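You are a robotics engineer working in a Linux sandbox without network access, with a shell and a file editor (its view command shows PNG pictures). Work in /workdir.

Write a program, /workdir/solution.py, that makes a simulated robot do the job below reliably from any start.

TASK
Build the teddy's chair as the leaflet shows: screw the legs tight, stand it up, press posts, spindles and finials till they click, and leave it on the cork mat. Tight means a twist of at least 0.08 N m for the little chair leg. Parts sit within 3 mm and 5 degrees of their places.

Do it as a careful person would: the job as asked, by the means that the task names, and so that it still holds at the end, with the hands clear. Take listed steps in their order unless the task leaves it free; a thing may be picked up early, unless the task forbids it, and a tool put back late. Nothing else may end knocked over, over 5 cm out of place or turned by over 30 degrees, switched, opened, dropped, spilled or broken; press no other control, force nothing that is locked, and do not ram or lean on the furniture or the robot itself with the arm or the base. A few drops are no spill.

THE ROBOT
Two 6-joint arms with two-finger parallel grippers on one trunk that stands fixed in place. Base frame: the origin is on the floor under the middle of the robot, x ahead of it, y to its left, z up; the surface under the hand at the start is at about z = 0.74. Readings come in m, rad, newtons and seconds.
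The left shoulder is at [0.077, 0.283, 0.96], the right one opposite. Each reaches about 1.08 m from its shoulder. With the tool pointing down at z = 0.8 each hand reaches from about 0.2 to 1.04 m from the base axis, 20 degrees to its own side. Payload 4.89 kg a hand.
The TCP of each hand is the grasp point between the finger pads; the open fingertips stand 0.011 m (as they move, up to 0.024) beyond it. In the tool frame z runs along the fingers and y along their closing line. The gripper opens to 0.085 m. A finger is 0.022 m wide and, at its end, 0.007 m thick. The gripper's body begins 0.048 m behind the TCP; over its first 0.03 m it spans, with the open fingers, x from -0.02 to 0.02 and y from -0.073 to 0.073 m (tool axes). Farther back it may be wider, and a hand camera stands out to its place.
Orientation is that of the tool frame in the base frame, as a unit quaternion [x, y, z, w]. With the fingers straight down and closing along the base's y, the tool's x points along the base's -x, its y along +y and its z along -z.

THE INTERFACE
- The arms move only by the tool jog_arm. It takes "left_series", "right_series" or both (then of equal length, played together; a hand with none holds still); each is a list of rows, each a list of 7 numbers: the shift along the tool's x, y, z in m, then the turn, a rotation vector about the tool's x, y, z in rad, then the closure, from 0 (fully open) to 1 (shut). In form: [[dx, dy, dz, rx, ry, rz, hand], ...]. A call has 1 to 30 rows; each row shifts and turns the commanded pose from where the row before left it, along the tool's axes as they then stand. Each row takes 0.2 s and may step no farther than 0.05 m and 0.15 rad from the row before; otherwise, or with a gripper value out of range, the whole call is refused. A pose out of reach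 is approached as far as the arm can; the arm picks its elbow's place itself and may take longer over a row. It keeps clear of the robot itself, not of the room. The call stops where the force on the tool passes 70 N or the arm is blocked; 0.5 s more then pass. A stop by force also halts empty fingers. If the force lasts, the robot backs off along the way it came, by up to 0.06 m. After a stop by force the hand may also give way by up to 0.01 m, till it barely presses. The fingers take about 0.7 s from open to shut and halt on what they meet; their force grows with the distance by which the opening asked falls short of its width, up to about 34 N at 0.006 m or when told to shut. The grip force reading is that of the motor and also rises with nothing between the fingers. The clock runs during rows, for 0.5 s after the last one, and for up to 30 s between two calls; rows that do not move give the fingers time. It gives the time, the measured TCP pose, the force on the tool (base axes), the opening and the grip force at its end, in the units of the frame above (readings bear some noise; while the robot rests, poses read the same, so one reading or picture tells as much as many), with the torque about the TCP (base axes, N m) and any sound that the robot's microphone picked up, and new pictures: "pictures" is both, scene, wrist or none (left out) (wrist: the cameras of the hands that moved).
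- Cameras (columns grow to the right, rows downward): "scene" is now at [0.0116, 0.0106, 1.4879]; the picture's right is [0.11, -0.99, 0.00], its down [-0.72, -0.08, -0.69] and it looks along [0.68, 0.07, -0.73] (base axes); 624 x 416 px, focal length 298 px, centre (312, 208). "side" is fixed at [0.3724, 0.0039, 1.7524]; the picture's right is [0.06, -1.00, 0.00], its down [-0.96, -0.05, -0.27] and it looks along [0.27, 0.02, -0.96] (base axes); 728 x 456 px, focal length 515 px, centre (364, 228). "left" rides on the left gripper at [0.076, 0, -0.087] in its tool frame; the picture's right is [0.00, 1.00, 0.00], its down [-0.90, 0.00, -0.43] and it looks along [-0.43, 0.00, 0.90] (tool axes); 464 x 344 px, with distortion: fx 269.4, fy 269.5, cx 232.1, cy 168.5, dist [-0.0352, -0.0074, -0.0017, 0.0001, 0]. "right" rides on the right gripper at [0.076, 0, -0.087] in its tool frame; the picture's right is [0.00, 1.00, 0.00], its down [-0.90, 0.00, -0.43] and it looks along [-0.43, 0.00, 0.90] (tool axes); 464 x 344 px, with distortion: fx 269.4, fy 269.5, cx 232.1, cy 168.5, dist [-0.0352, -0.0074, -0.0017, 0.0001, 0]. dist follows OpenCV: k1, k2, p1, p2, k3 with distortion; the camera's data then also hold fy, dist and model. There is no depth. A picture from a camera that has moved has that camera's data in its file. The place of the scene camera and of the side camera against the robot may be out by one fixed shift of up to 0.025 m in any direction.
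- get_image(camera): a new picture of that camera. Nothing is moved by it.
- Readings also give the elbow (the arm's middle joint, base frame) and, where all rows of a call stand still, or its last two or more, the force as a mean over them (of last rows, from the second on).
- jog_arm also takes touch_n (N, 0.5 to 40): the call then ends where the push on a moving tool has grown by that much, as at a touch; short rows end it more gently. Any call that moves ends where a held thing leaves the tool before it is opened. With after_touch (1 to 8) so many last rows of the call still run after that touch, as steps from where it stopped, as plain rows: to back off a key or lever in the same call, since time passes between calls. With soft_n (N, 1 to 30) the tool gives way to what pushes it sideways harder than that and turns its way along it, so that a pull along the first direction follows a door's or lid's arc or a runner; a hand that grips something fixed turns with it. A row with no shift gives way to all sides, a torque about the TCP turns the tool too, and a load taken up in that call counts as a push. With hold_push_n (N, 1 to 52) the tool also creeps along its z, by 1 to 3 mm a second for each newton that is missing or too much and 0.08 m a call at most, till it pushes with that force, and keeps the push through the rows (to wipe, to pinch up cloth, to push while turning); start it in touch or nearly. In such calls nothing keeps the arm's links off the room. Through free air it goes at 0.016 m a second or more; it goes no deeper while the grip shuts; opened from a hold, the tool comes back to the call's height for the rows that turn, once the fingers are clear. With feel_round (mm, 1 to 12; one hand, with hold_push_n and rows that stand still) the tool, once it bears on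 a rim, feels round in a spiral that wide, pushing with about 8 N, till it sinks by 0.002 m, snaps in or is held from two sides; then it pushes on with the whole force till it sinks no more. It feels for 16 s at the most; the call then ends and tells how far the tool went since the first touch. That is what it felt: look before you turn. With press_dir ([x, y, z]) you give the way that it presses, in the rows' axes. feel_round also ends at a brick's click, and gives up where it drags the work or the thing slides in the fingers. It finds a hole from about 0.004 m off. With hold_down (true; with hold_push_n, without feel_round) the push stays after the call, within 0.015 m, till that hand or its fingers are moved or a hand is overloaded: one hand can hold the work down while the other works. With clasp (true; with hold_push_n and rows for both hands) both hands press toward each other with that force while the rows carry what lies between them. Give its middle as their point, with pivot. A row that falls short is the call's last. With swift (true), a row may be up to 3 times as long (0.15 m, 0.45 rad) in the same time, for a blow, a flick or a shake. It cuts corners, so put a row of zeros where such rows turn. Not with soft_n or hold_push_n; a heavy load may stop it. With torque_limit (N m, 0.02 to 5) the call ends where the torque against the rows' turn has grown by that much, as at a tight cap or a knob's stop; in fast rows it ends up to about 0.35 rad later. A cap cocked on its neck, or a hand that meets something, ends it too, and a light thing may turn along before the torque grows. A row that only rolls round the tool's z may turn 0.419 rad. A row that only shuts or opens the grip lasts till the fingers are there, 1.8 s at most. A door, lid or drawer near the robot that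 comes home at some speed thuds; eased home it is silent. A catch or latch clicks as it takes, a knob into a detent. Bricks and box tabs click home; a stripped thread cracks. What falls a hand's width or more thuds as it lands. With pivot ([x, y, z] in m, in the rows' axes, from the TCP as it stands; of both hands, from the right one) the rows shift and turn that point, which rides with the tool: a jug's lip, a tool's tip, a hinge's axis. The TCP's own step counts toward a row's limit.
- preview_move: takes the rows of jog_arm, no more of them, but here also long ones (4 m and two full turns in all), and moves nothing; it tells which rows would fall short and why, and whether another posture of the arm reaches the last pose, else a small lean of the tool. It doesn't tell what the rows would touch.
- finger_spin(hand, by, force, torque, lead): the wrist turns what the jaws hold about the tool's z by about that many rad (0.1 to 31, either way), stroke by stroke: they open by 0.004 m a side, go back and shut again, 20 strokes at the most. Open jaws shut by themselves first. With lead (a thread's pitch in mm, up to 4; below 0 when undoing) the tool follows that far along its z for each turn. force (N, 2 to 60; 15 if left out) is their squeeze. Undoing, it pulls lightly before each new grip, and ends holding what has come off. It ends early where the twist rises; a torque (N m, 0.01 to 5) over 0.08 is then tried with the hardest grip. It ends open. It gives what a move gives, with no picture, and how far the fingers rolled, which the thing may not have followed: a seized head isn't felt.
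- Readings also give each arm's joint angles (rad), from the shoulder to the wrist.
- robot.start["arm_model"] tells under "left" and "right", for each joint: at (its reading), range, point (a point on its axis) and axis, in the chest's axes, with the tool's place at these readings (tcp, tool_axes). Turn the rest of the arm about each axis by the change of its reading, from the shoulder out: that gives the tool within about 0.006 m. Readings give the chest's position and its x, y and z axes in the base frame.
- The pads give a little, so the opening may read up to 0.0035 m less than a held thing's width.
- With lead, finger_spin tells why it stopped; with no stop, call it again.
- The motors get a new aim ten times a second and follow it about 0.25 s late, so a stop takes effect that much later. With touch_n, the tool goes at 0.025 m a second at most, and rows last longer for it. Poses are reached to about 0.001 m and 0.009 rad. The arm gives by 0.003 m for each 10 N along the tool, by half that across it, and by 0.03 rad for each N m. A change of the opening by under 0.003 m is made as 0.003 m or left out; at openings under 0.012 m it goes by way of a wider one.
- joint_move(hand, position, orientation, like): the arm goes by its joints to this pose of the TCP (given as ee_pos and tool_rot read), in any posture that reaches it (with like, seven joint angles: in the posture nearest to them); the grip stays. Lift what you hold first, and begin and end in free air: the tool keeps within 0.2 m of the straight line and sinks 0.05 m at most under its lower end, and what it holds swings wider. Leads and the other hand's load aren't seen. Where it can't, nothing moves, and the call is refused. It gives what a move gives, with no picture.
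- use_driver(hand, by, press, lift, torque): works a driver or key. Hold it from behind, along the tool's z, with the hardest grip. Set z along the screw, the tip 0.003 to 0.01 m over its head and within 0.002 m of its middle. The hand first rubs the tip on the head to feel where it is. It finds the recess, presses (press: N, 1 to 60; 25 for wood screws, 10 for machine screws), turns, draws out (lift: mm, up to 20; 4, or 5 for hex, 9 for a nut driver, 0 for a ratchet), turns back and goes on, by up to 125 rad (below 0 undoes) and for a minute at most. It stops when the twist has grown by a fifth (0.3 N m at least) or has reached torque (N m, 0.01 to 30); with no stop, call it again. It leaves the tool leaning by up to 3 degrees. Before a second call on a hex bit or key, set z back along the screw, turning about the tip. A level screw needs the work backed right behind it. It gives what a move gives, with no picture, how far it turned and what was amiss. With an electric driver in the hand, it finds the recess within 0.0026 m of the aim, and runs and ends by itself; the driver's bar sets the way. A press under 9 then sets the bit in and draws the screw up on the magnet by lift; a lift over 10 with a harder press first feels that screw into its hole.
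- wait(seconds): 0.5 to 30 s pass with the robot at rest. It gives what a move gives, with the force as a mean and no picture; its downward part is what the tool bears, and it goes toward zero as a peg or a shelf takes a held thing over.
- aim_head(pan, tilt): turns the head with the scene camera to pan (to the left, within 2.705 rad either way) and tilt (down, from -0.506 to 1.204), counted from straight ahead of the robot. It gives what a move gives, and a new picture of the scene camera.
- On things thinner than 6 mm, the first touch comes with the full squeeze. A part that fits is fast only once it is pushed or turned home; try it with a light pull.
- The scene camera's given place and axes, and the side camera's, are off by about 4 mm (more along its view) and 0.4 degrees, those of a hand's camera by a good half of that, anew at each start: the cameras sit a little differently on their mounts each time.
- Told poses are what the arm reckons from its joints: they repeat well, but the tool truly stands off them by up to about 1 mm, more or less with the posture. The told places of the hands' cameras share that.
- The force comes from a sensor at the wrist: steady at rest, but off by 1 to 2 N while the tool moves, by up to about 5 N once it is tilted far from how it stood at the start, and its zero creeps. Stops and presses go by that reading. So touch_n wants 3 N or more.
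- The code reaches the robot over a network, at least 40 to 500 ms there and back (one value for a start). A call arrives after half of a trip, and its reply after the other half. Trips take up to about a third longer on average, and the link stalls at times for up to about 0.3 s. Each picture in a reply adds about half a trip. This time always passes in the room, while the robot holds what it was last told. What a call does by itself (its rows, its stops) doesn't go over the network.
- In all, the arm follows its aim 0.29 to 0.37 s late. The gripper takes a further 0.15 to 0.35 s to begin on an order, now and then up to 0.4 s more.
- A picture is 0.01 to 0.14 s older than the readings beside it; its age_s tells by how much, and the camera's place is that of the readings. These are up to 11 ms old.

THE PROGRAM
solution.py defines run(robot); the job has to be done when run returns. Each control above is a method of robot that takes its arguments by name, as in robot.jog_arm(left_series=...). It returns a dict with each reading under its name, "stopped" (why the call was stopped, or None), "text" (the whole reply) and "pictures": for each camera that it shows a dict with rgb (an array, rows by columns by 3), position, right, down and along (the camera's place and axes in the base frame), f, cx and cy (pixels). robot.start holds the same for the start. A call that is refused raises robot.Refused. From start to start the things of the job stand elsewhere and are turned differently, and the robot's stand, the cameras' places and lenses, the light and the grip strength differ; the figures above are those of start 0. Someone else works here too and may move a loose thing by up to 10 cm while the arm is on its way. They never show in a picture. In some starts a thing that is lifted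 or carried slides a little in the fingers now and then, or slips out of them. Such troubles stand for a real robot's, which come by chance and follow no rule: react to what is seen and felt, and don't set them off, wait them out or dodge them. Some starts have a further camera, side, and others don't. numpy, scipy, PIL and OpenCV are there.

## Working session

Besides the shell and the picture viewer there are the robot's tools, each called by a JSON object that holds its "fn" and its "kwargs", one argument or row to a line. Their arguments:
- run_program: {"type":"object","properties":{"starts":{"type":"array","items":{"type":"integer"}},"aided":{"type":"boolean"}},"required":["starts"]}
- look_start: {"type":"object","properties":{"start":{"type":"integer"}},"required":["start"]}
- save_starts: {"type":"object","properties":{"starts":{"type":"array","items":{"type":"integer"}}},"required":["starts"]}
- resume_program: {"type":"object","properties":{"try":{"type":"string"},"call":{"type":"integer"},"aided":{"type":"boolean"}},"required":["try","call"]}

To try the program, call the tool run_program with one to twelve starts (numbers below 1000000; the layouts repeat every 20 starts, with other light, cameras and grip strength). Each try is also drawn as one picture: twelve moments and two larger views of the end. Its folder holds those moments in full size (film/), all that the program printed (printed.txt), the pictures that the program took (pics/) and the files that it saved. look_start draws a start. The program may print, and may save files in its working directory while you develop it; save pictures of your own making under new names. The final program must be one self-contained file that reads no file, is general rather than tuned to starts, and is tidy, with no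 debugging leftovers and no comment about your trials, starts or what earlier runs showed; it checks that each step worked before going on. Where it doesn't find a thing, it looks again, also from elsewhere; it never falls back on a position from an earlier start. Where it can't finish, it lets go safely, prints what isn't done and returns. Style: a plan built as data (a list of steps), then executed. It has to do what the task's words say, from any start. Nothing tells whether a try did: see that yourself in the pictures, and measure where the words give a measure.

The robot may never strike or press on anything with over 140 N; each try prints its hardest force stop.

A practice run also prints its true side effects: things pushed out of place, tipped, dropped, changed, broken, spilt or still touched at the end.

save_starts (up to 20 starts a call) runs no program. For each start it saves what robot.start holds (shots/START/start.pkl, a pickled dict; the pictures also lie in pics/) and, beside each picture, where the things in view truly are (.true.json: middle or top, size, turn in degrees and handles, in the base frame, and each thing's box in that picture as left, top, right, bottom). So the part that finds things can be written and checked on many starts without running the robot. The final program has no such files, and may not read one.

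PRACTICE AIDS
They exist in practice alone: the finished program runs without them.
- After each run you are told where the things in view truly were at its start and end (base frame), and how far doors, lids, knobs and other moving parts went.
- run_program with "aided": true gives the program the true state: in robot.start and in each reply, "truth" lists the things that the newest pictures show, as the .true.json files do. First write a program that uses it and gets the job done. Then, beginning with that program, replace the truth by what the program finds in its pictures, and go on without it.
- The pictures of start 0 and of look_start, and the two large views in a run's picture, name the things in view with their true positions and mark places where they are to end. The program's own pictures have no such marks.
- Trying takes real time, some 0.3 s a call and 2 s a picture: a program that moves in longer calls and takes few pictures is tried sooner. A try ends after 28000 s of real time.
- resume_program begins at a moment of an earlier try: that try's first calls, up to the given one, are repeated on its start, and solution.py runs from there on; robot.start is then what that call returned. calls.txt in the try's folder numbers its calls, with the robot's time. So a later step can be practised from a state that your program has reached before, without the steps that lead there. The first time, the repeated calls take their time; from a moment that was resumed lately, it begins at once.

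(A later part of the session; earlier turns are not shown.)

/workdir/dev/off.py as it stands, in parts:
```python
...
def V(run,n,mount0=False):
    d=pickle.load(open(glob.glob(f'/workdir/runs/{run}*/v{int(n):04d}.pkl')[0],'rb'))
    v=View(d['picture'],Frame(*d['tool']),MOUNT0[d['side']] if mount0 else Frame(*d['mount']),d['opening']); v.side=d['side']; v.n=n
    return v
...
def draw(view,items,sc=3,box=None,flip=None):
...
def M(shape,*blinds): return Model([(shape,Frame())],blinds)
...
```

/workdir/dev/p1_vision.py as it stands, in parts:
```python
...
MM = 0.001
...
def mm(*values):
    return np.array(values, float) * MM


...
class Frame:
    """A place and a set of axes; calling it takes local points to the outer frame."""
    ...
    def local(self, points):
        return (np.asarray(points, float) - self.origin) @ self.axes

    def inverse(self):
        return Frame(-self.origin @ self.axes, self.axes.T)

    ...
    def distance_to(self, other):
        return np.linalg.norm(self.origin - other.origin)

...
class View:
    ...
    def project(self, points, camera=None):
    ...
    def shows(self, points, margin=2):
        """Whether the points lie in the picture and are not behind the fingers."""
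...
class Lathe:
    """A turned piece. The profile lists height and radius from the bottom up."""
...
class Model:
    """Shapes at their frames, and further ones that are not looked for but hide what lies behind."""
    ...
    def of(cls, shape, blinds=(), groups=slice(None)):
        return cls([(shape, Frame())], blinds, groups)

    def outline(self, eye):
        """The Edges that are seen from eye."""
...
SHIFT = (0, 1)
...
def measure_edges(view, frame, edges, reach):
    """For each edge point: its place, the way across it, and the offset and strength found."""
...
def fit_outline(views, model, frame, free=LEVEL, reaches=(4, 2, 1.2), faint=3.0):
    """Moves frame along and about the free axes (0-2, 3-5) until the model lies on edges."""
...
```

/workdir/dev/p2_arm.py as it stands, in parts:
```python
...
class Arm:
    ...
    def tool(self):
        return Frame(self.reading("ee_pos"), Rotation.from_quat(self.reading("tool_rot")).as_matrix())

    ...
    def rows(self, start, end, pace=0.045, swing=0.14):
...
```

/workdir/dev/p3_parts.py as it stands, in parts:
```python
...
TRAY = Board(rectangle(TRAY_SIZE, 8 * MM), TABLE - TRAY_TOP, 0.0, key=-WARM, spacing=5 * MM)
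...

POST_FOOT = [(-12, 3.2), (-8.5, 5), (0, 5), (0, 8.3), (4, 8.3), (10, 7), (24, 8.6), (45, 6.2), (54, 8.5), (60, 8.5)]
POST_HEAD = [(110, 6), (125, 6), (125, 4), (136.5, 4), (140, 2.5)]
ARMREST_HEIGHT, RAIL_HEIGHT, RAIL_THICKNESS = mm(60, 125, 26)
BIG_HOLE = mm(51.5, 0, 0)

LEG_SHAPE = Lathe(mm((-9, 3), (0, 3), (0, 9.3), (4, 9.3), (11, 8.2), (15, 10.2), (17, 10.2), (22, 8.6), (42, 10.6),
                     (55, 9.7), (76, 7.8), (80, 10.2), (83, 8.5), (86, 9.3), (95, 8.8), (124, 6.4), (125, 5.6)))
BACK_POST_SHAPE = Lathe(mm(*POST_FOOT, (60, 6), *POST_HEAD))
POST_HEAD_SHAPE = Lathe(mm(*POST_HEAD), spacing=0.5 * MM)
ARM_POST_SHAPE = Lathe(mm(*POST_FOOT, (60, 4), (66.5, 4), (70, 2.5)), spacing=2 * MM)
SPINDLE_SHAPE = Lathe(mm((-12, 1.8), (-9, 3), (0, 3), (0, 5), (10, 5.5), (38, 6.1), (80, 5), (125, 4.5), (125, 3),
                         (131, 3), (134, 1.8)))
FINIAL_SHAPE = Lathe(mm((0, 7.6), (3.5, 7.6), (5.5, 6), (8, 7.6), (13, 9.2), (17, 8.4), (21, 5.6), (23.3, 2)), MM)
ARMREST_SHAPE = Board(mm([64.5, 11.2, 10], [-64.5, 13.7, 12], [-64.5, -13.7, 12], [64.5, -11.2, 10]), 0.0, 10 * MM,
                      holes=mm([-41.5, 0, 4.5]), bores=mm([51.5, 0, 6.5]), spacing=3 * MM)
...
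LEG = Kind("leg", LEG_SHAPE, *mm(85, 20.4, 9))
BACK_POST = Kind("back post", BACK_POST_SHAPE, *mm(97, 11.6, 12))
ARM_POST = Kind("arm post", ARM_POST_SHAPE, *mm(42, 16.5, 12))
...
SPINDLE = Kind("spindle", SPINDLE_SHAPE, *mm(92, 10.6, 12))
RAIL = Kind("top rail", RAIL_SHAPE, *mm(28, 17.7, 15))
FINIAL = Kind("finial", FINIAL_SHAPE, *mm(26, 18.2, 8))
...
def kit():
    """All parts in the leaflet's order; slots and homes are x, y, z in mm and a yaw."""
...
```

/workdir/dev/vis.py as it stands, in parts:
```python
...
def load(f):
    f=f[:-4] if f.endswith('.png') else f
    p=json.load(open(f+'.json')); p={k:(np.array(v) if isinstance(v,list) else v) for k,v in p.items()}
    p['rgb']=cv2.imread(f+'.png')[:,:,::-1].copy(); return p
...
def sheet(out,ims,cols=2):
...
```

View /workdir/tmp/a.png

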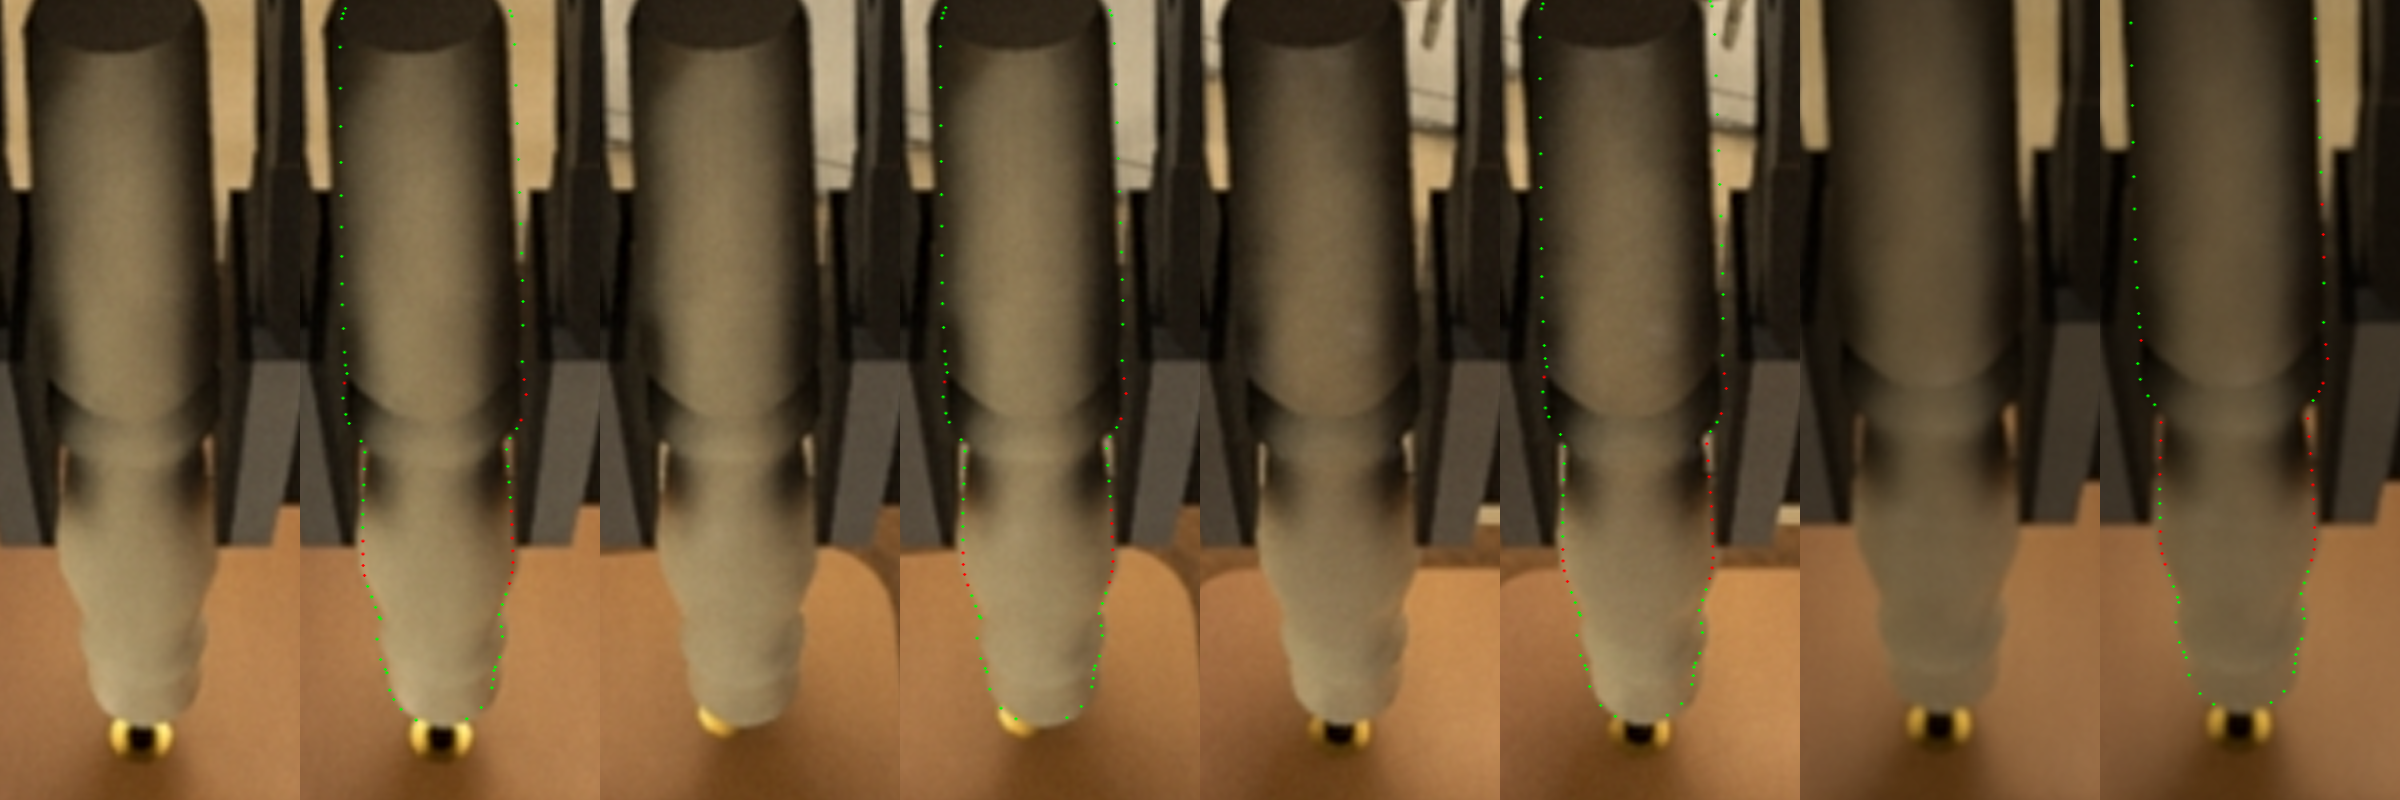

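```bash
cd /workdir && cat >> dev/off.py <<'EOF'
def D(run,n): return pickle.load(open(glob.glob(f'/workdir/runs/{run}*/v{int(n):04d}.pkl')[0],'rb'))
def F(x): return Frame(x[1],x[2])
def printed(run): return open(glob.glob(f'/workdir/runs/{run}*/printed.txt')[0]).read().split('\n')
EOF
cat > dev/e14.py <<'EOF'
exec(open('/workdir/dev/off.py').read())
parts=kit()
class Stretch(Lathe):
    pass
for run in ['018_start1','018_start2','018_start3','018_start4']:
    L=printed(run)
    for i,l in enumerate(L):
        if ' held ' not in l or 'TEXT' in l or not l.startswith('#'): continue
        n=int(l.split()[0][1:]); v=V(run,n); d=D(run,n); st=d['state'][v.side]; held=F(st['held']); part=parts[st['load'][1]]; k=part.kind
        if not isinstance(k.shape,Lathe): continue
        nxt=[x for x in L[i:i+5] if ' touch ' in x or ' felt ' in x]
        fr=v.tool@held
        piv=Frame([0,0,k.hold-6*MM])
        m=Model([(k.shape,piv.inverse())])
        f2=fit_outline([v],m,fr@piv,(2,3,4),(3,1.5,1))
        rel=(fr@piv).inverse()@f2.frame
        # foot only
        hs=k.shape.heights; foot=Lathe(np.array([(h,r) for h,r in zip(hs,k.shape.radii) if h<=0.0245]),spacing=0.8*MM)
        f1=fit_outline([v],Model.of(foot,[(k.shape,Frame([0,0,0]))][:0]),fr,SHIFT,(2.5,1.5,1))
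        print(run[-1],n,k.name,'| slide %.2f'%(rel.origin[2]/MM),np.degrees(Rotation.from_matrix(rel.axes).as_rotvec())[:2],'%.2f'%f2.share,'tip',((f2.frame@piv.inverse())([0,0,k.shape.bottom])-fr([0,0,k.shape.bottom]))[:2]/MM,'| foot',(f1.frame.origin-fr.origin)[:2]/MM,'%.2f'%f1.share,'|',' '.join(' '.join(x.split()[2:]) for x in nxt) if k is LEG else '')
EOF
python3 dev/e14.py
```

```text
1 41 leg | slide 1.09 [ 0.82 -0.64] 0.49 tip [-0.73 -1.42] | foot [ 0.1  -0.58] 0.59 | touch True [0.74 0.04 8.3 ] felt [-1.56 0.04 3.6 ]
1 92 leg | slide 0.71 [ 0.69 -0.49] 0.50 tip [-0.53 -1.18] | foot [-0.24 -0.6 ] 0.64 | touch True [-0.25 0.22 8.2 ] felt [-1.25 3.02 3.7 ]
1 138 leg | slide 0.67 [ 0.33 -0.92] 0.56 tip [-1.25 -0.84] | foot [-0.78 -0.6 ] 0.59 | touch True [ 0.67 -0.43 4.1 ]
1 181 leg | slide 0.03 [ 0.91 -0.65] 0.50 tip [-0.68 -1.59] | foot [-0.27 -1.03] 0.62 | touch True [ 0.13 -0.58 8.5 ] felt [2.93 0.82 7.2 ]
1 192 leg | slide 2.08 [ 0.15 -1.49] 0.54 tip [-2.21 -0.69] | foot [-0.93  0.06] 0.54 | touch True [0.48 0.18 2.6 ]
1 263 back post | slide 1.02 [ 0.06 -0.31] 0.85 tip [-0.54  0.19] | foot [-0.15 -0.07] 0.74 | 
1 279 back post | slide -0.21 [0.03 0.05] 0.92 tip [ 0.05 -0.09] | foot [ 0.01 -0.1 ] 0.80 | 
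1 294 arm post | slide -0.05 [ 0.18 -0.56] 0.66 tip [0.11 0.48] | foot [0.07 0.44] 0.77 | 
1 311 arm post | slide -0.32 [ 0.01 -0.36] 0.50 tip [-0.15 -0.26] | foot [-0.17 -0.35] 0.67 | 
1 409 spindle | slide 4.66 [ 0.32 -0.69] 0.79 tip [-0.12 -1.25] | foot [0.91 0.46] 0.68 | 
1 426 spindle | slide -0.57 [-0.29  0.78] 0.92 tip [0.24 1.39] | foot [0.21 1.1 ] 0.76 | 
1 442 spindle | slide -0.70 [0.4  0.56] 0.74 tip [1.07 0.48] | foot [ 0.13 -1.09] 0.44 | 
2 42 leg | slide 4.60 [ 0.56 -1.23] 0.61 tip [-1.85 -0.77] | foot [ 0.05 -0.44] 0.57 | touch True [ 0.06 -0.32 8.4 ] felt [-2.34 -0.62 3.4 ]
2 88 leg | slide 0.61 [ 0.17 -0.01] 0.95 tip [-0.02 -0.26] | foot [-0.06 -0.31] 0.72 | touch True [0.03 0.22 4. ]
2 126 leg | slide 2.12 [ 0.55 -0.69] 0.81 tip [-1.09 -0.82] | foot [-0.22 -0.58] 0.66 | touch True [-0.74 -0.35 9.1 ] felt [-1.84 2.65 4. ]
2 167 leg | slide 2.65 [-0.24 -0.84] 0.50 tip [-1.27  0.38] | foot [-0.34  0.07] 0.55 | touch True [ 0.54 -0.09 4.4 ]
2 234 back post | slide -0.62 [ 0.11 -0.34] 0.93 tip [-0.62  0.16] | foot [-0.26  0.03] 0.84 | 
2 252 back post | slide -1.64 [0.08 0.48] 0.86 tip [ 0.66 -0.59] | foot [ 0.02 -0.09] 0.82 | 
2 266 arm post | slide -0.64 [ 0.05 -0.31] 0.81 tip [0.11 0.24] | foot [0.36 0.48] 0.85 | 
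2 282 arm post | slide -0.30 [0.28 0.06] 0.82 tip [ 0.22 -0.08] | foot [-0.22 -0.23] 0.75 | 
2 370 spindle | slide 5.52 [-0.43 -1.  ] 0.85 tip [-1.51 -1.05] | foot [-0.09  0.92] 0.76 | 
2 400 spindle | slide -0.72 [-0.83  0.69] 0.92 tip [-0.55  1.76] | foot [-0.38  1.44] 0.69 | 
2 415 spindle | slide 0.02 [-0.68 -3.05] 0.38 tip [-3.78 -3.74] | foot [-2.63 -0.46] 0.28 | 
2 448 finial | slide 0.77 [ 0.11 -7.27] 0.56 tip [-2.11  1.33] | foot [-0.6   0.39] 0.57 | 
2 464 finial | slide 3.15 [ 0.03 -6.13] 0.73 tip [-1.78  1.13] | foot [ 1.95 -1.4 ] 0.52 | 
3 41 leg | slide 4.13 [ 0.52 -1.4 ] 0.55 tip [-1.91 -1.23] | foot [-0.59 -0.63] 0.62 | touch True [-0.48 -0.01 4.2 ]
3 78 leg | slide 2.03 [ 0.83 -0.39] 0.62 tip [-0.31 -1.36] | foot [ 0.16 -0.76] 0.56 | touch True [-0.6 -0.67 4.2 ]
3 117 leg | slide 1.12 [ 0.42 -0.23] 0.68 tip [-0.22 -0.71] | foot [-0.16 -0.37] 0.68 | touch True [-0.32 -0.06 4.2 ]
3 152 leg | slide 0.77 [ 0.74 -0.57] 0.54 tip [-0.59 -1.3 ] | foot [-0.37 -0.83] 0.64 | touch True [ 0.13 -0.14 4.3 ]
3 223 back post | slide -0.56 [-0.05  0.58] 0.81 tip [0.99 0.26] | foot [0.61 0.09] 0.69 | 
3 242 back post | slide -1.12 [0.01 0.47] 0.90 tip [0.84 0.14] | foot [0.4  0.06] 0.83 | 
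3 262 arm post | slide 0.51 [0.03 0.46] 0.62 tip [ 0.03 -0.39] | foot [ 0.11 -0.42] 0.66 | 
3 283 arm post | slide 0.22 [ 0.11 -0.2 ] 0.64 tip [ 0.12 -0.15] | foot [ 0.04 -0.06] 0.44 | 
3 371 spindle | slide 4.92 [-0.35 -1.22] 0.77 tip [-0.23 -2.13] | foot [-0.62  0.34] 0.64 | 
3 397 spindle | slide -0.17 [-0.9   0.52] 0.77 tip [-1.66  0.63] | foot [-1.34  0.81] 0.75 | 
3 413 spindle | slide 2.93 [-1.14  0.01] 0.42 tip [-1.89 -0.32] | foot [0.5  1.43] 0.35 | 
3 447 finial | slide 3.31 [ 0.7  -6.91] 0.91 tip [-2.29 -0.63] | foot [2.33 0.43] 0.47 | 
3 468 finial | slide 2.92 [ 0.54 -6.68] 0.79 tip [-2.24 -0.57] | foot [1.91 0.28] 0.52 | 
4 47 leg | slide 0.02 [-0.36 -0.28] 0.54 tip [-0.2   0.68] | foot [-0.81  0.25] 0.62 | touch True [-0.08 0.42 4.2 ]
4 85 leg | slide 0.57 [ 0.26 -0.9 ] 0.62 tip [-1.43  0.15] | foot [-1.11  0.11] 0.59 | touch True [ 0.13 -0.06 4.1 ]
4 123 leg | slide -0.30 [ 0.16 -0.54] 0.65 tip [-0.86  0.07] | foot [-0.93  0.06] 0.69 | touch True [-0.48 -0.5 4.3 ]
4 159 leg | slide 2.73 [ 0.68 -1.27] 0.85 tip [-2.16 -0.23] | foot [-0.78 -0.64] 0.58 | touch True [-0.27 -0.25 8.4 ] felt [-1.67 -1.55 3.1 ]
4 228 back post | slide 1.87 [-0.02 -0.99] 0.85 tip [-1.56  0.85] | foot [-0.53  0.31] 0.74 | 
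4 245 back post | slide 2.56 [ 0.06 -0.59] 0.85 tip [-1.    0.39] | foot [ 0.1  -0.19] 0.78 | 
4 261 arm post | slide -0.31 [ 0.17 -0.2 ] 0.87 tip [-0.04  0.22] | foot [0.11 0.3 ] 0.89 | 
4 279 arm post | slide -0.27 [-0.1 -0.4] 0.82 tip [-0.23 -0.26] | foot [-0.27 -0.37] 0.77 | 
4 364 spindle | slide 2.41 [-0.22 -0.24] 0.97 tip [-0.53 -0.19] | foot [0.18 0.95] 0.72 | 
4 391 spindle | slide -2.37 [-0.16  1.06] 0.95 tip [0.64 1.74] | foot [0.4  1.04] 0.79 | 
4 405 spindle | slide 0.45 [-0.35 -0.8 ] 0.46 tip [-1.18 -0.92] | foot [-1.08 -0.18] 0.40 | 
4 440 finial | slide 3.01 [ 0.31 -9.69] 0.58 tip [-2.92  1.53] | foot [ 1.27 -0.96] 0.35 | 
4 456 finial | slide 1.79 [ 0.54 -8.77] 0.64 tip [-2.7   1.29] | foot [-0.25  0.02] 0.29 | 
```

```bash
cd /workdir && cat > dev/e15.py <<'EOF'
exec(open('/workdir/dev/off.py').read())
parts=kit(); ims=[]
def crop(v,fr,shape,sc,half):
    c=v.project(fr([0,0,(shape.top+shape.bottom)/2]))
    out=[]
    for items in ([],[(M(shape),fr)]):
        im=draw(v,items,sc=sc,flip=False); x,y=(c*sc).astype(int); im=cv2.copyMakeBorder(im,400,400,400,400,0)
        out.append(np.ascontiguousarray(im[y+400-half:y+400+half,x+400-half:x+400+half][::-1,::-1]))
    return out
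for run,n in [('018_start3',447),('018_start2',448),('018_start4',440)]:
    v=V(run,n); st=D(run,n)['state']['left']; ims+=crop(v,v.tool@F(st['held']),FINIAL_SHAPE,5,200)
for run,n,k in [('018_start3',442,14),('018_start3',442,15),('018_start4',434,15)]:
    v=V(run,n); t=F(D(run,n)['state']['job']['trays']['left']); ims+=crop(v,t@parts[k].slot,FINIAL_SHAPE,10,200)
for run,n,k in [('018_start4',456,14),('018_start4',466,14),('018_start4',466,15)]:
    v=V(run,n); t=F(D(run,n)['state']['job']['seat']); ims+=crop(v,t@parts[k].home,FINIAL_SHAPE,5,200)
sheet('tmp/a.png',ims,6)
EOF
python3 dev/e15.py
```

```text
(no output)
```

View /workdir/tmp/a.png

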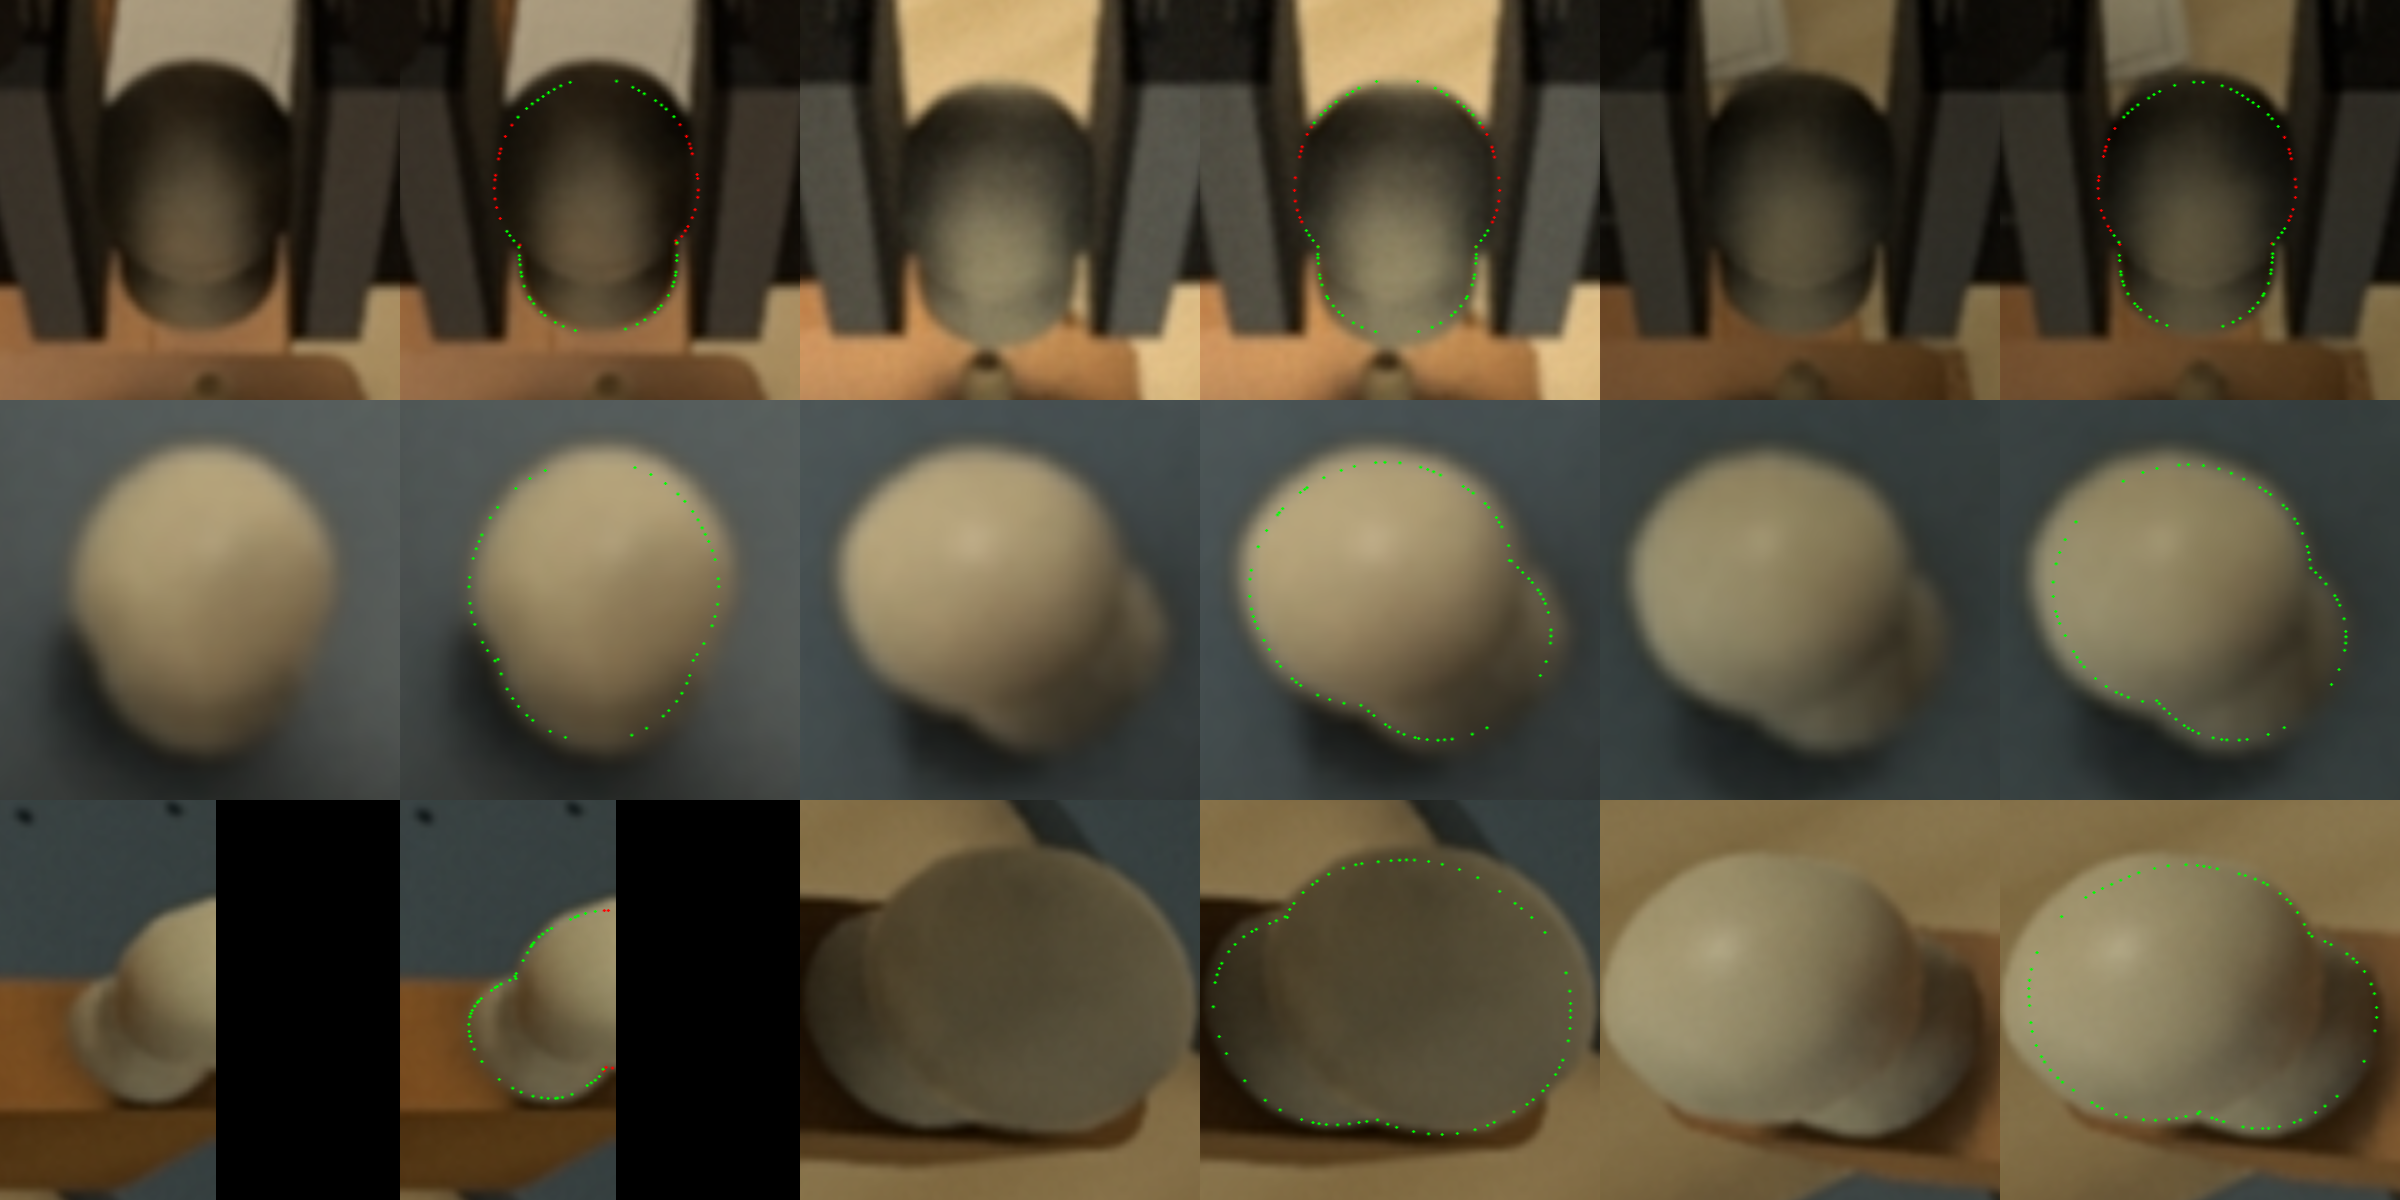

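```bash
cd /workdir && cat > dev/e16.py <<'EOF'
exec(open('/workdir/dev/off.py').read())
import os
parts=kit()
def instances(kind):
    out=[]
    for run in ['018_start1','018_start2','018_start3','018_start4']:
        for f in sorted(glob.glob(f'/workdir/runs/{run}/v*.pkl')):
            n=int(f[-8:-4]); d=D(run,n); st=d['state']
            if n<36: continue
            v=V(run,n); fr={}
            for i,(p,ps) in enumerate(zip(parts,st['parts'])):
                a=st[p.side]
                if a['load'] is not None and a['load'][1]==i: fr[i]=(v.tool@F(a['held']),'hand') if v.side==p.side else None
                elif ps['fitted']: fr[i]=None if (p.kind is LEG and st['job']['standing']) or st['left']['load'] is None and st['right']['load'] is None and n<450 else (F(st['job']['seat'])@p.home,'seat')
                else: fr[i]=(F(st['job']['trays'][p.side])@p.slot,'tray')
            fr={i:x for i,x in fr.items() if x}
            for i,(f0,w) in fr.items():
                if parts[i].kind is not kind: continue
                c=f0([0,0,kind.shape.top/2])
                if np.linalg.norm(c-v.camera.origin)>0.3 or not v.shows(f0([[0,0,0],[0,0,kind.shape.top/2],[0,0,kind.shape.top]])).any(): continue
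                bl=[(parts[j].kind.shape,f0.inverse()@g) for j,(g,_) in fr.items() if j!=i and g.distance_to(f0)<0.2]
                if w!='hand': bl.append((TRAY,Frame()))
                out.append((v,f0,bl,w))
    return out
def refine(kind,prof,fixz,spacing):
    inst=instances(kind)[:70]; print(kind.name,len(inst),{w:sum(i[3]==w for i in inst) for w in ('hand','tray','seat')})
    prof=np.array(prof,float); p0=prof.copy(); frames=[i[1] for i in inst]
    for it,reach in enumerate((2,1.5,1.2,1.0)):
        sh=Lathe(prof*MM,spacing*MM); N=len(prof); rows=[]; rhs=[]; K=len(inst); tot=0
        for k,(v,f0,bl,w) in enumerate(inst):
            fr=frames[k]; e=Model.of(sh,bl).outline(fr.local(v.camera.origin))[0]
            if len(e.points)<10: continue
            P,ac,off,stg,pix,seen=measure_edges(v,fr,e,reach*MM); ok=seen&(stg>4); tot+=seen.sum()
            z=e.points[:,2]/MM; r=np.hypot(*e.points[:,:2].T)/MM; nz=e.outward[:,2]; nr=np.hypot(*e.outward[:,:2].T)
            q=np.c_[z,r]; a=prof[:-1]; b=prof[1:]; t=np.clip(((q[:,None]-a)*(b-a)).sum(-1)/((b-a)**2).sum(-1),0,1)
            j=np.argmin(np.linalg.norm(a+t[...,None]*(b-a)-q[:,None],axis=-1),1); t=t[np.arange(len(j)),j]
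            A=np.zeros((len(j),2*N+4*K)); I=np.arange(len(j))
            A[I,2*j]+=nz*(1-t); A[I,2*j+2]+=nz*t; A[I,2*j+1]+=nr*(1-t); A[I,2*j+3]+=nr*t
            A[:,2*N+4*k:2*N+4*k+2]=(ac@fr.axes)[:,:2]; A[:,2*N+4*k+2:2*N+4*k+4]=(np.cross(P-fr.origin,ac)@fr.axes)[:,:2]/MM*np.radians(1)
            rows.append((A/(pix[:,None]/MM))[ok]); rhs.append((off/pix)[ok])
        A=np.concatenate(rows); y=np.concatenate(rhs)
        sig=np.r_[np.ravel([[0.01 if i in fixz else 0.7,0.3] for i in range(N)]),np.ravel([[0.7,0.7,0.4 if i[3]=='hand' else .1,0.4 if i[3]=='hand' else .1] for i in inst])]
        cur=np.r_[(prof-p0).ravel(),np.zeros(4*K)]; x=np.zeros(A.shape[1]); pw=(0.6/sig)**2
        for wd in np.geomspace(2,0.6,6):
            wt=1/(1+((y-A@x)/wd)**2)**2; x=np.linalg.solve(A.T@(A*wt[:,None])+np.diag(pw),A.T@(wt*y)-pw*cur*0.5)
        prof+=x[:2*N].reshape(N,2); prof[:,0]=np.maximum.accumulate(prof[:,0])
        for k in range(K): d=x[2*N+4*k:2*N+4*k+4]; frames[k]=frames[k]@Frame([d[0]*MM,d[1]*MM,0],Rotation.from_rotvec(np.radians([d[2],d[3],0])).as_matrix())
        print(it,'share',round((np.abs(y-A@x)<0.8).sum()/tot,3),'med',round(np.median(np.abs(y-A@x)),3))
    print([tuple(np.round(p,1).tolist()) for p in prof]); return prof
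which=sys.argv[1]
if which=='f': refine(FINIAL,[(0,7.6),(3.5,7.6),(6,6),(9,7.6),(11.5,8.8),(14.5,9.2),(18,8.4),(21,6.8),(23.3,4.5),(24.6,1.5)],{0},1)
if which=='l': refine(LEG,[(-9,3),(0,3),(0,9.3),(4,9.3),(11,8.2),(15,10.2),(17,10.2),(22,8.6),(32,9.9),(42,10.6),(55,9.7),(66,8.6),(76,7.8),(80,10.2),(83,8.5),(86,9.3),(95,8.8),(110,7.6),(124,6.4),(125,5.6)],{0,1,2,19},2)
if which=='s': refine(SPINDLE,[(-12,1.8),(-9,3),(0,3),(0,5),(10,5.5),(24,5.9),(38,6.1),(58,5.6),(80,5),(102,4.7),(125,4.5),(125,3),(131,3),(134,1.8)],{0,1,2,3,10,11},2)
if which=='b': refine(BACK_POST,[*POST_FOOT,(60,6),*POST_HEAD],{0,1,2,3,9,10,12,13},2)
if which=='a': refine(ARM_POST,[*POST_FOOT,(60,4),(66.5,4),(70,2.5)],{0,1,2,3,9,10},2)
EOF
export OMP_NUM_THREADS=1; (python3 dev/e16.py f; python3 dev/e16.py s; python3 dev/e16.py a) > tmp/o1.txt 2>&1 & (python3 dev/e16.py l; python3 dev/e16.py b) > tmp/o2.txt 2>&1; wait; cat tmp/o1.txt tmp/o2.txt
```

```text
finial 42 {'hand': 6, 'tray': 25, 'seat': 11}
0 share 0.794 med 0.163
1 share 0.833 med 0.143
2 share 0.843 med 0.139
3 share 0.847 med 0.136
[(-0.0, 8.1), (3.8, 8.2), (6.0, 6.0), (8.9, 7.6), (10.9, 9.1), (15.0, 9.6), (19.7, 8.2), (21.0, 7.0), (23.2, 4.5), (24.6, 1.5)]
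spindle 70 {'hand': 6, 'tray': 40, 'seat': 24}
0 share 0.884 med 0.166
1 share 0.891 med 0.156
2 share 0.902 med 0.154
3 share 0.908 med 0.148
[(-12.0, 1.4), (-9.0, 2.5), (-0.0, 3.0), (0.0, 5.0), (10.1, 5.3), (24.1, 5.8), (37.5, 6.2), (58.0, 5.8), (80.0, 5.3), (102.0, 4.8), (125.0, 4.5), (125.0, 3.0), (130.3, 3.0), (133.3, 1.5)]
arm post 70 {'hand': 6, 'tray': 11, 'seat': 53}
0 share 0.804 med 0.218
1 share 0.831 med 0.205
2 share 0.855 med 0.201
3 share 0.854 med 0.195
[(-12.0, 3.4), (-8.5, 5.2), (0.0, 5.0), (0.0, 8.6), (3.6, 8.5), (10.3, 7.0), (23.6, 8.8), (45.6, 6.2), (53.2, 8.5), (60.0, 8.6), (60.0, 4.0), (66.7, 4.0), (69.7, 2.5)]
leg 70 {'hand': 14, 'tray': 34, 'seat': 22}
0 share 0.802 med 0.226
1 share 0.84 med 0.196
2 share 0.847 med 0.189
3 share 0.856 med 0.176
[(-9.0, 3.0), (0.0, 3.0), (0.0, 10.1), (3.8, 9.8), (11.0, 8.2), (15.1, 10.0), (17.4, 10.3), (22.0, 8.7), (32.3, 9.6), (45.1, 11.4), (54.8, 10.4), (66.2, 8.7), (75.9, 7.9), (79.4, 10.3), (83.1, 8.3), (88.1, 9.4), (95.0, 8.9), (110.1, 7.9), (123.1, 6.9), (125.0, 6.5)]
back post 70 {'hand': 6, 'tray': 10, 'seat': 54}
0 share 0.798 med 0.263
1 share 0.823 med 0.238
2 share 0.833 med 0.229
3 share 0.851 med 0.219
[(-12.0, 3.2), (-8.5, 5.8), (-0.0, 5.0), (-0.0, 8.6), (3.8, 8.5), (10.0, 7.1), (23.8, 8.9), (45.0, 6.0), (52.2, 8.5), (60.0, 8.6), (60.0, 6.1), (110.1, 5.9), (125.0, 6.0), (125.0, 4.0), (136.4, 4.0), (139.2, 2.4)]
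```

```bash
cd /workdir && python3 - <<'EOF'
import re
p='dev/p3_parts.py'; s=open(p).read()
a=s.index('POST_FOOT = '); b=s.index('ARMREST_HEIGHT, RAIL')
s=s[:a]+'''POST_FOOT = [(-12, 3.2), (-8.5, 5), (0, 5), (0, 8.5), (4, 8.5), (10, 7), (24, 8.8), (45, 6.1), (53, 8.5), (60, 8.5)]
POST_HEAD = [(110, 6), (125, 6), (125, 4), (136.5, 4), (140, 2.5)]
'''+s[b:]
a=s.index('LEG_SHAPE = '); b=s.index('BACK_POST_SHAPE')
s=s[:a]+'''LEG_SHAPE = Lathe(mm((-9, 3), (0, 3), (0, 10), (4, 9.8), (11, 8.2), (15, 10), (17.5, 10.2), (22, 8.7), (32, 9.6),
                     (45, 11.2), (55, 10.4), (66, 8.7), (76, 7.9), (79.5, 10.3), (83, 8.3), (88, 9.4), (125, 6.6)))
'''+s[b:]
a=s.index('SPINDLE_SHAPE = '); b=s.index('ARMREST_SHAPE = ')
s=s[:a]+'''SPINDLE_SHAPE = Lathe(mm((-12, 1.6), (-9, 3), (0, 3), (0, 5), (38, 6.2), (102, 4.8), (125, 4.5), (125, 3), (130.5, 3),
                         (133.5, 1.5)))
FINIAL_SHAPE = Lathe(mm((0, 8), (4, 8), (6, 6), (11, 8.9), (15, 9.3), (19.5, 8), (23, 4.6), (24.5, 1.5)), MM)
'''+s[b:]
open(p,'w').write(s)
EOF
python3 dev/e14.py | cut -c1-170
```

```text
1 41 leg | slide 0.42 [0.64 0.39] 0.53 tip [ 0.78 -0.86] | foot [ 0.85 -0.58] 0.79 | touch True [0.74 0.04 8.3 ] felt [-1.56 0.04 3.6 ]
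1 92 leg | slide 0.28 [0.5 0.2] 0.58 tip [ 0.45 -0.71] | foot [ 0.39 -0.51] 0.75 | touch True [-0.25 0.22 8.2 ] felt [-1.25 3.02 3.7 ]
1 138 leg | slide -0.29 [0.41 0.1 ] 0.62 tip [ 0.3  -0.58] | foot [ 0.03 -0.5 ] 0.73 | touch True [ 0.67 -0.43 4.1 ]
1 181 leg | slide -0.21 [0.88 0.27] 0.63 tip [ 0.69 -1.24] | foot [ 0.63 -0.81] 0.73 | touch True [ 0.13 -0.58 8.5 ] felt [2.93 0.82 7.2 ]
1 192 leg | slide -0.04 [ 0.08 -0.13] 0.61 tip [-0.17 -0.16] | foot [-0.22 -0.11] 0.74 | touch True [0.48 0.18 2.6 ]
1 263 back post | slide 0.08 [0.07 0.13] 0.87 tip [ 0.14 -0.22] | foot [ 0.14 -0.27] 0.68 | 
1 279 back post | slide -0.84 [0.08 0.43] 0.92 tip [ 0.61 -0.51] | foot [ 0.18 -0.23] 0.81 | 
1 294 arm post | slide 0.27 [ 0.3  -0.62] 0.64 tip [0.05 0.57] | foot [-0.    0.35] 0.82 | 
1 311 arm post | slide -0.26 [-0.29 -0.31] 0.66 tip [-0.34 -0.1 ] | foot [-0.1  -0.31] 0.68 | 
1 409 spindle | slide 3.76 [ 0.31 -0.49] 0.87 tip [ 0.04 -0.95] | foot [1.43 0.19] 0.65 | 
1 426 spindle | slide -1.06 [-0.25  0.84] 0.97 tip [0.35 1.47] | foot [ 1.53 -0.45] 0.51 | 
1 442 spindle | slide -0.42 [0.34 1.35] 0.68 tip [1.63 1.7 ] | foot [-2.56 -1.2 ] 0.54 | 
2 42 leg | slide 0.01 [0.44 0.4 ] 0.75 tip [ 0.59 -0.7 ] | foot [ 0.81 -0.55] 0.73 | touch True [ 0.06 -0.32 8.4 ] felt [-2.34 -0.62 3.4 ]
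2 88 leg | slide 0.34 [0.17 0.59] 0.85 tip [ 0.91 -0.29] | foot [ 0.86 -0.33] 0.71 | touch True [0.03 0.22 4. ]
2 126 leg | slide 2.34 [ 0.43 -0.11] 0.92 tip [-0.2  -0.66] | foot [ 0.52 -0.48] 0.76 | touch True [-0.74 -0.35 9.1 ] felt [-1.84 2.65 4. ]
2 167 leg | slide 0.84 [-0.16  0.19] 0.70 tip [0.3  0.25] | foot [0.56 0.13] 0.70 | touch True [ 0.54 -0.09 4.4 ]
2 234 back post | slide -1.65 [0.11 0.2 ] 0.92 tip [ 0.18 -0.35] | foot [-0.12 -0.03] 0.83 | 
2 252 back post | slide -1.83 [0.05 0.74] 0.90 tip [ 1.07 -0.8 ] | foot [ 0.51 -0.36] 0.77 | 
2 266 arm post | slide -0.52 [-0.   -0.26] 0.89 tip [0.12 0.18] | foot [0.28 0.39] 0.80 | 
2 282 arm post | slide -0.16 [0.42 0.18] 0.84 tip [ 0.37 -0.07] | foot [-0.06 -0.15] 0.74 | 
2 370 spindle | slide 4.04 [-0.45 -0.76] 0.84 tip [-1.34 -0.69] | foot [0.36 0.58] 0.79 | 
2 400 spindle | slide -1.83 [-0.8   0.85] 0.94 tip [-0.37  1.98] | foot [-0.46  1.63] 0.41 | 
2 415 spindle | slide -1.03 [-0.55 -3.76] 0.39 tip [-4.25 -4.89] | foot [-3.26  0.69] 0.61 | 
2 448 finial | slide -1.72 [ 0.09 -0.02] 0.86 tip [-0.02 -0.02] | foot [-1.08  0.6 ] 0.88 | 
2 464 finial | slide 0.96 [-0.03  0.4 ] 0.97 tip [ 0.13 -0.08] | foot [ 0.69 -0.52] 0.93 | 
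3 41 leg | slide 2.18 [ 0.4  -0.14] 0.70 tip [-0.1  -0.64] | foot [ 0.43 -0.23] 0.68 | touch True [-0.48 -0.01 4.2 ]
3 78 leg | slide 1.87 [0.64 0.19] 0.78 tip [ 0.49 -0.88] | foot [ 1.03 -0.42] 0.70 | touch True [-0.6 -0.67 4.2 ]
3 117 leg | slide 1.24 [0.26 0.1 ] 0.77 tip [ 0.24 -0.36] | foot [ 0.6  -0.13] 0.67 | touch True [-0.32 -0.06 4.2 ]
3 152 leg | slide 0.13 [0.66 0.19] 0.67 tip [ 0.52 -0.92] | foot [ 0.5 -0.6] 0.73 | touch True [ 0.13 -0.14 4.3 ]
3 223 back post | slide 0.16 [-0.02  0.6 ] 0.70 tip [1.05 0.21] | foot [1.06 0.16] 0.73 | 
3 242 back post | slide -0.23 [-0.03  0.42] 0.81 tip [0.74 0.19] | foot [0.66 0.11] 0.77 | 
3 262 arm post | slide 0.43 [-0.05  0.68] 0.76 tip [ 0.13 -0.56] | foot [ 0.19 -0.52] 0.61 | 
3 283 arm post | slide 0.31 [ 0.17 -0.08] 0.81 tip [ 0.16 -0.04] | foot [0.04 0.09] 0.37 | 
3 371 spindle | slide -0.10 [-0.39  0.13] 0.81 tip [-0.69  0.12] | foot [-0.84  1.08] 0.44 | 
3 397 spindle | slide 0.18 [-0.89  0.68] 0.79 tip [-1.7   0.91] | foot [-1.24  0.98] 0.60 | 
3 413 spindle | slide 0.21 [0.32 1.46] 0.42 tip [0.15 2.54] | foot [-1.98  1.32] 0.58 | 
3 447 finial | slide 0.99 [0.41 0.23] 0.91 tip [ 0.11 -0.12] | foot [0.81 0.1 ] 0.88 | 
3 468 finial | slide 0.62 [0.17 0.19] 0.81 tip [ 0.07 -0.04] | foot [0.51 0.08] 0.85 | 
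4 47 leg | slide -0.55 [-0.21  0.37] 0.79 tip [0.63 0.09] | foot [-0.03  0.04] 0.67 | touch True [-0.08 0.42 4.2 ]
4 85 leg | slide 1.18 [ 0.14 -0.63] 0.74 tip [-0.98  0.16] | foot [-0.31 -0.2 ] 0.70 | touch True [ 0.13 -0.06 4.1 ]
4 123 leg | slide -1.09 [0.25 0.56] 0.92 tip [ 0.66 -0.67] | foot [ 0.06 -0.31] 0.73 | touch True [-0.48 -0.5 4.3 ]
4 159 leg | slide 0.18 [0.63 0.32] 0.98 tip [ 0.09 -1.07] | foot [ 0.06 -0.83] 0.69 | touch True [-0.27 -0.25 8.4 ] felt [-1.67 -1.55 3.1 ]
4 228 back post | slide -1.07 [ 0.02 -0.  ] 0.92 tip [-0.03 -0.03] | foot [-0.32  0.15] 0.73 | 
4 245 back post | slide 0.20 [0.07 0.3 ] 0.94 tip [ 0.43 -0.36] | foot [ 0.45 -0.32] 0.81 | 
4 261 arm post | slide -0.23 [ 0.17 -0.2 ] 0.81 tip [-0.04  0.22] | foot [0.05 0.19] 0.81 | 
4 279 arm post | slide -0.09 [-0.01 -0.38] 0.92 tip [-0.16 -0.28] | foot [-0.15 -0.31] 0.83 | 
4 364 spindle | slide 2.21 [-0.21 -0.33] 0.97 tip [-0.6  -0.32] | foot [-0.07  1.08] 0.58 | 
4 391 spindle | slide -3.01 [-0.13  1.17] 0.92 tip [0.79 1.89] | foot [0.5  0.94] 0.40 | 
4 405 spindle | slide 0.10 [-0.41 -0.72] 0.49 tip [-1.21 -0.74] | foot [-0.81  0.18] 0.38 | 
4 440 finial | slide 0.40 [ 0.36 -1.36] 0.78 tip [-0.47  0.12] | foot [-0.06 -0.11] 0.82 | 
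4 456 finial | slide 0.30 [ 2.19 -8.97] 0.55 tip [-3.07  0.82] | foot [-0.56  0.16] 0.89 | 
```

```bash
cd /workdir && cat > dev/e17.py <<'EOF'
exec(open('/workdir/dev/off.py').read())
parts=kit(); ims=[]
for run in ['018_start1','018_start2','018_start3','018_start4']:
    L=printed(run)
    for i,l in enumerate(L):
        if ' held ' not in l or 'TEXT' in l or not l.startswith('#'): continue
        n=int(l.split()[0][1:]); v=V(run,n); d=D(run,n); st=d['state'][v.side]; held=F(st['held']); part=parts[st['load'][1]]; k=part.kind
        if isinstance(k.shape,Lathe): continue
        fr=v.tool@held
        out=[]
        for start in (0,-4):
            f2=fit_outline([v],M(k.shape),fr@Frame([0,0,start*MM]),(0,1,2,4,5),(4,3,2,1.5,1))
            rel=fr.inverse()@f2.frame; out+=[rel.origin/MM,np.degrees(Rotation.from_matrix(rel.axes).as_rotvec())[1:],'%.2f'%f2.share]
        print(run[-1],n,k.name,*out)
        if run[-1] in '13' and (k is RAIL or 'peg' not in L[i+2]): ims.append(draw(v,[(M(k.shape),fr)],sc=1.7))
sheet('tmp/a.png',ims,3)
EOF
python3 dev/e17.py
```

```text
1 333 armrest [0.28 0.25 0.92] [-1.76 -0.44] 0.78 [0.28 0.24 0.92] [-1.76 -0.44] 0.78
1 337 armrest [ 0.63 -0.03  0.86] [-0.61 -0.01] 0.79 [ 0.63 -0.03  0.86] [-0.61 -0.01] 0.79
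1 380 armrest [0.24 0.22 0.91] [-1.73 -0.22] 0.76 [0.24 0.22 0.91] [-1.73 -0.22] 0.76
1 384 armrest [0.4  0.07 0.73] [-0.81  0.01] 0.75 [0.4  0.07 0.73] [-0.81  0.01] 0.75
1 457 top rail [-2.21 -0.6   5.28] [3.97 0.55] 0.73 [-2.22 -0.6   5.29] [3.98 0.55] 0.73
2 299 armrest [-1.98  0.25  0.52] [-1.45 -0.23] 0.80 [-1.98  0.25  0.52] [-1.45 -0.23] 0.80
2 303 armrest [ 0.55 -0.03  0.6 ] [-0.23 -0.06] 0.75 [ 0.55 -0.03  0.6 ] [-0.23 -0.06] 0.75
2 332 armrest [0.99 0.33 1.46] [-1.32 -0.08] 0.69 [0.99 0.33 1.46] [-1.32 -0.08] 0.69
2 335 armrest [ 0.92 -0.07  1.17] [-1.19 -0.15] 0.69 [ 0.92 -0.07  1.17] [-1.19 -0.15] 0.69
2 433 top rail [-0.5  -0.07  0.24] [0.08 0.25] 0.85 [-0.49 -0.07  0.24] [0.08 0.26] 0.85
3 298 armrest [-0.06  0.32  0.67] [-1.19 -0.06] 0.90 [-0.06  0.32  0.67] [-1.19 -0.06] 0.90
3 301 armrest [0.48 0.03 0.8 ] [-0.65  0.04] 0.87 [0.48 0.03 0.8 ] [-0.65  0.04] 0.87
3 335 armrest [0.08 0.3  0.31] [-0.86 -0.37] 0.80 [0.08 0.3  0.31] [-0.86 -0.37] 0.80
3 338 armrest [0.18 0.03 0.37] [-0.3  -0.03] 0.79 [0.18 0.03 0.37] [-0.3  -0.03] 0.79
3 429 top rail [-0.64 -0.02  0.5 ] [ 0.3  -0.18] 0.82 [-0.64 -0.02  0.5 ] [ 0.3  -0.18] 0.82
4 295 armrest [0.57 0.32 1.31] [-1.78 -0.23] 0.80 [0.57 0.32 1.31] [-1.78 -0.23] 0.80
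4 298 armrest [ 0.7  -0.03  1.31] [-1.29 -0.01] 0.75 [ 0.7  -0.03  1.31] [-1.29 -0.02] 0.75
4 326 armrest [0.28 0.32 1.26] [-1.59 -0.48] 0.77 [0.28 0.32 1.26] [-1.59 -0.48] 0.77
4 329 armrest [0.94 0.03 1.31] [-0.82  0.05] 0.80 [0.94 0.03 1.31] [-0.82  0.05] 0.80
4 424 top rail [1.9  0.08 0.36] [0.1  0.06] 0.88 [0.87 0.07 0.54] [0.31 0.05] 0.91
```

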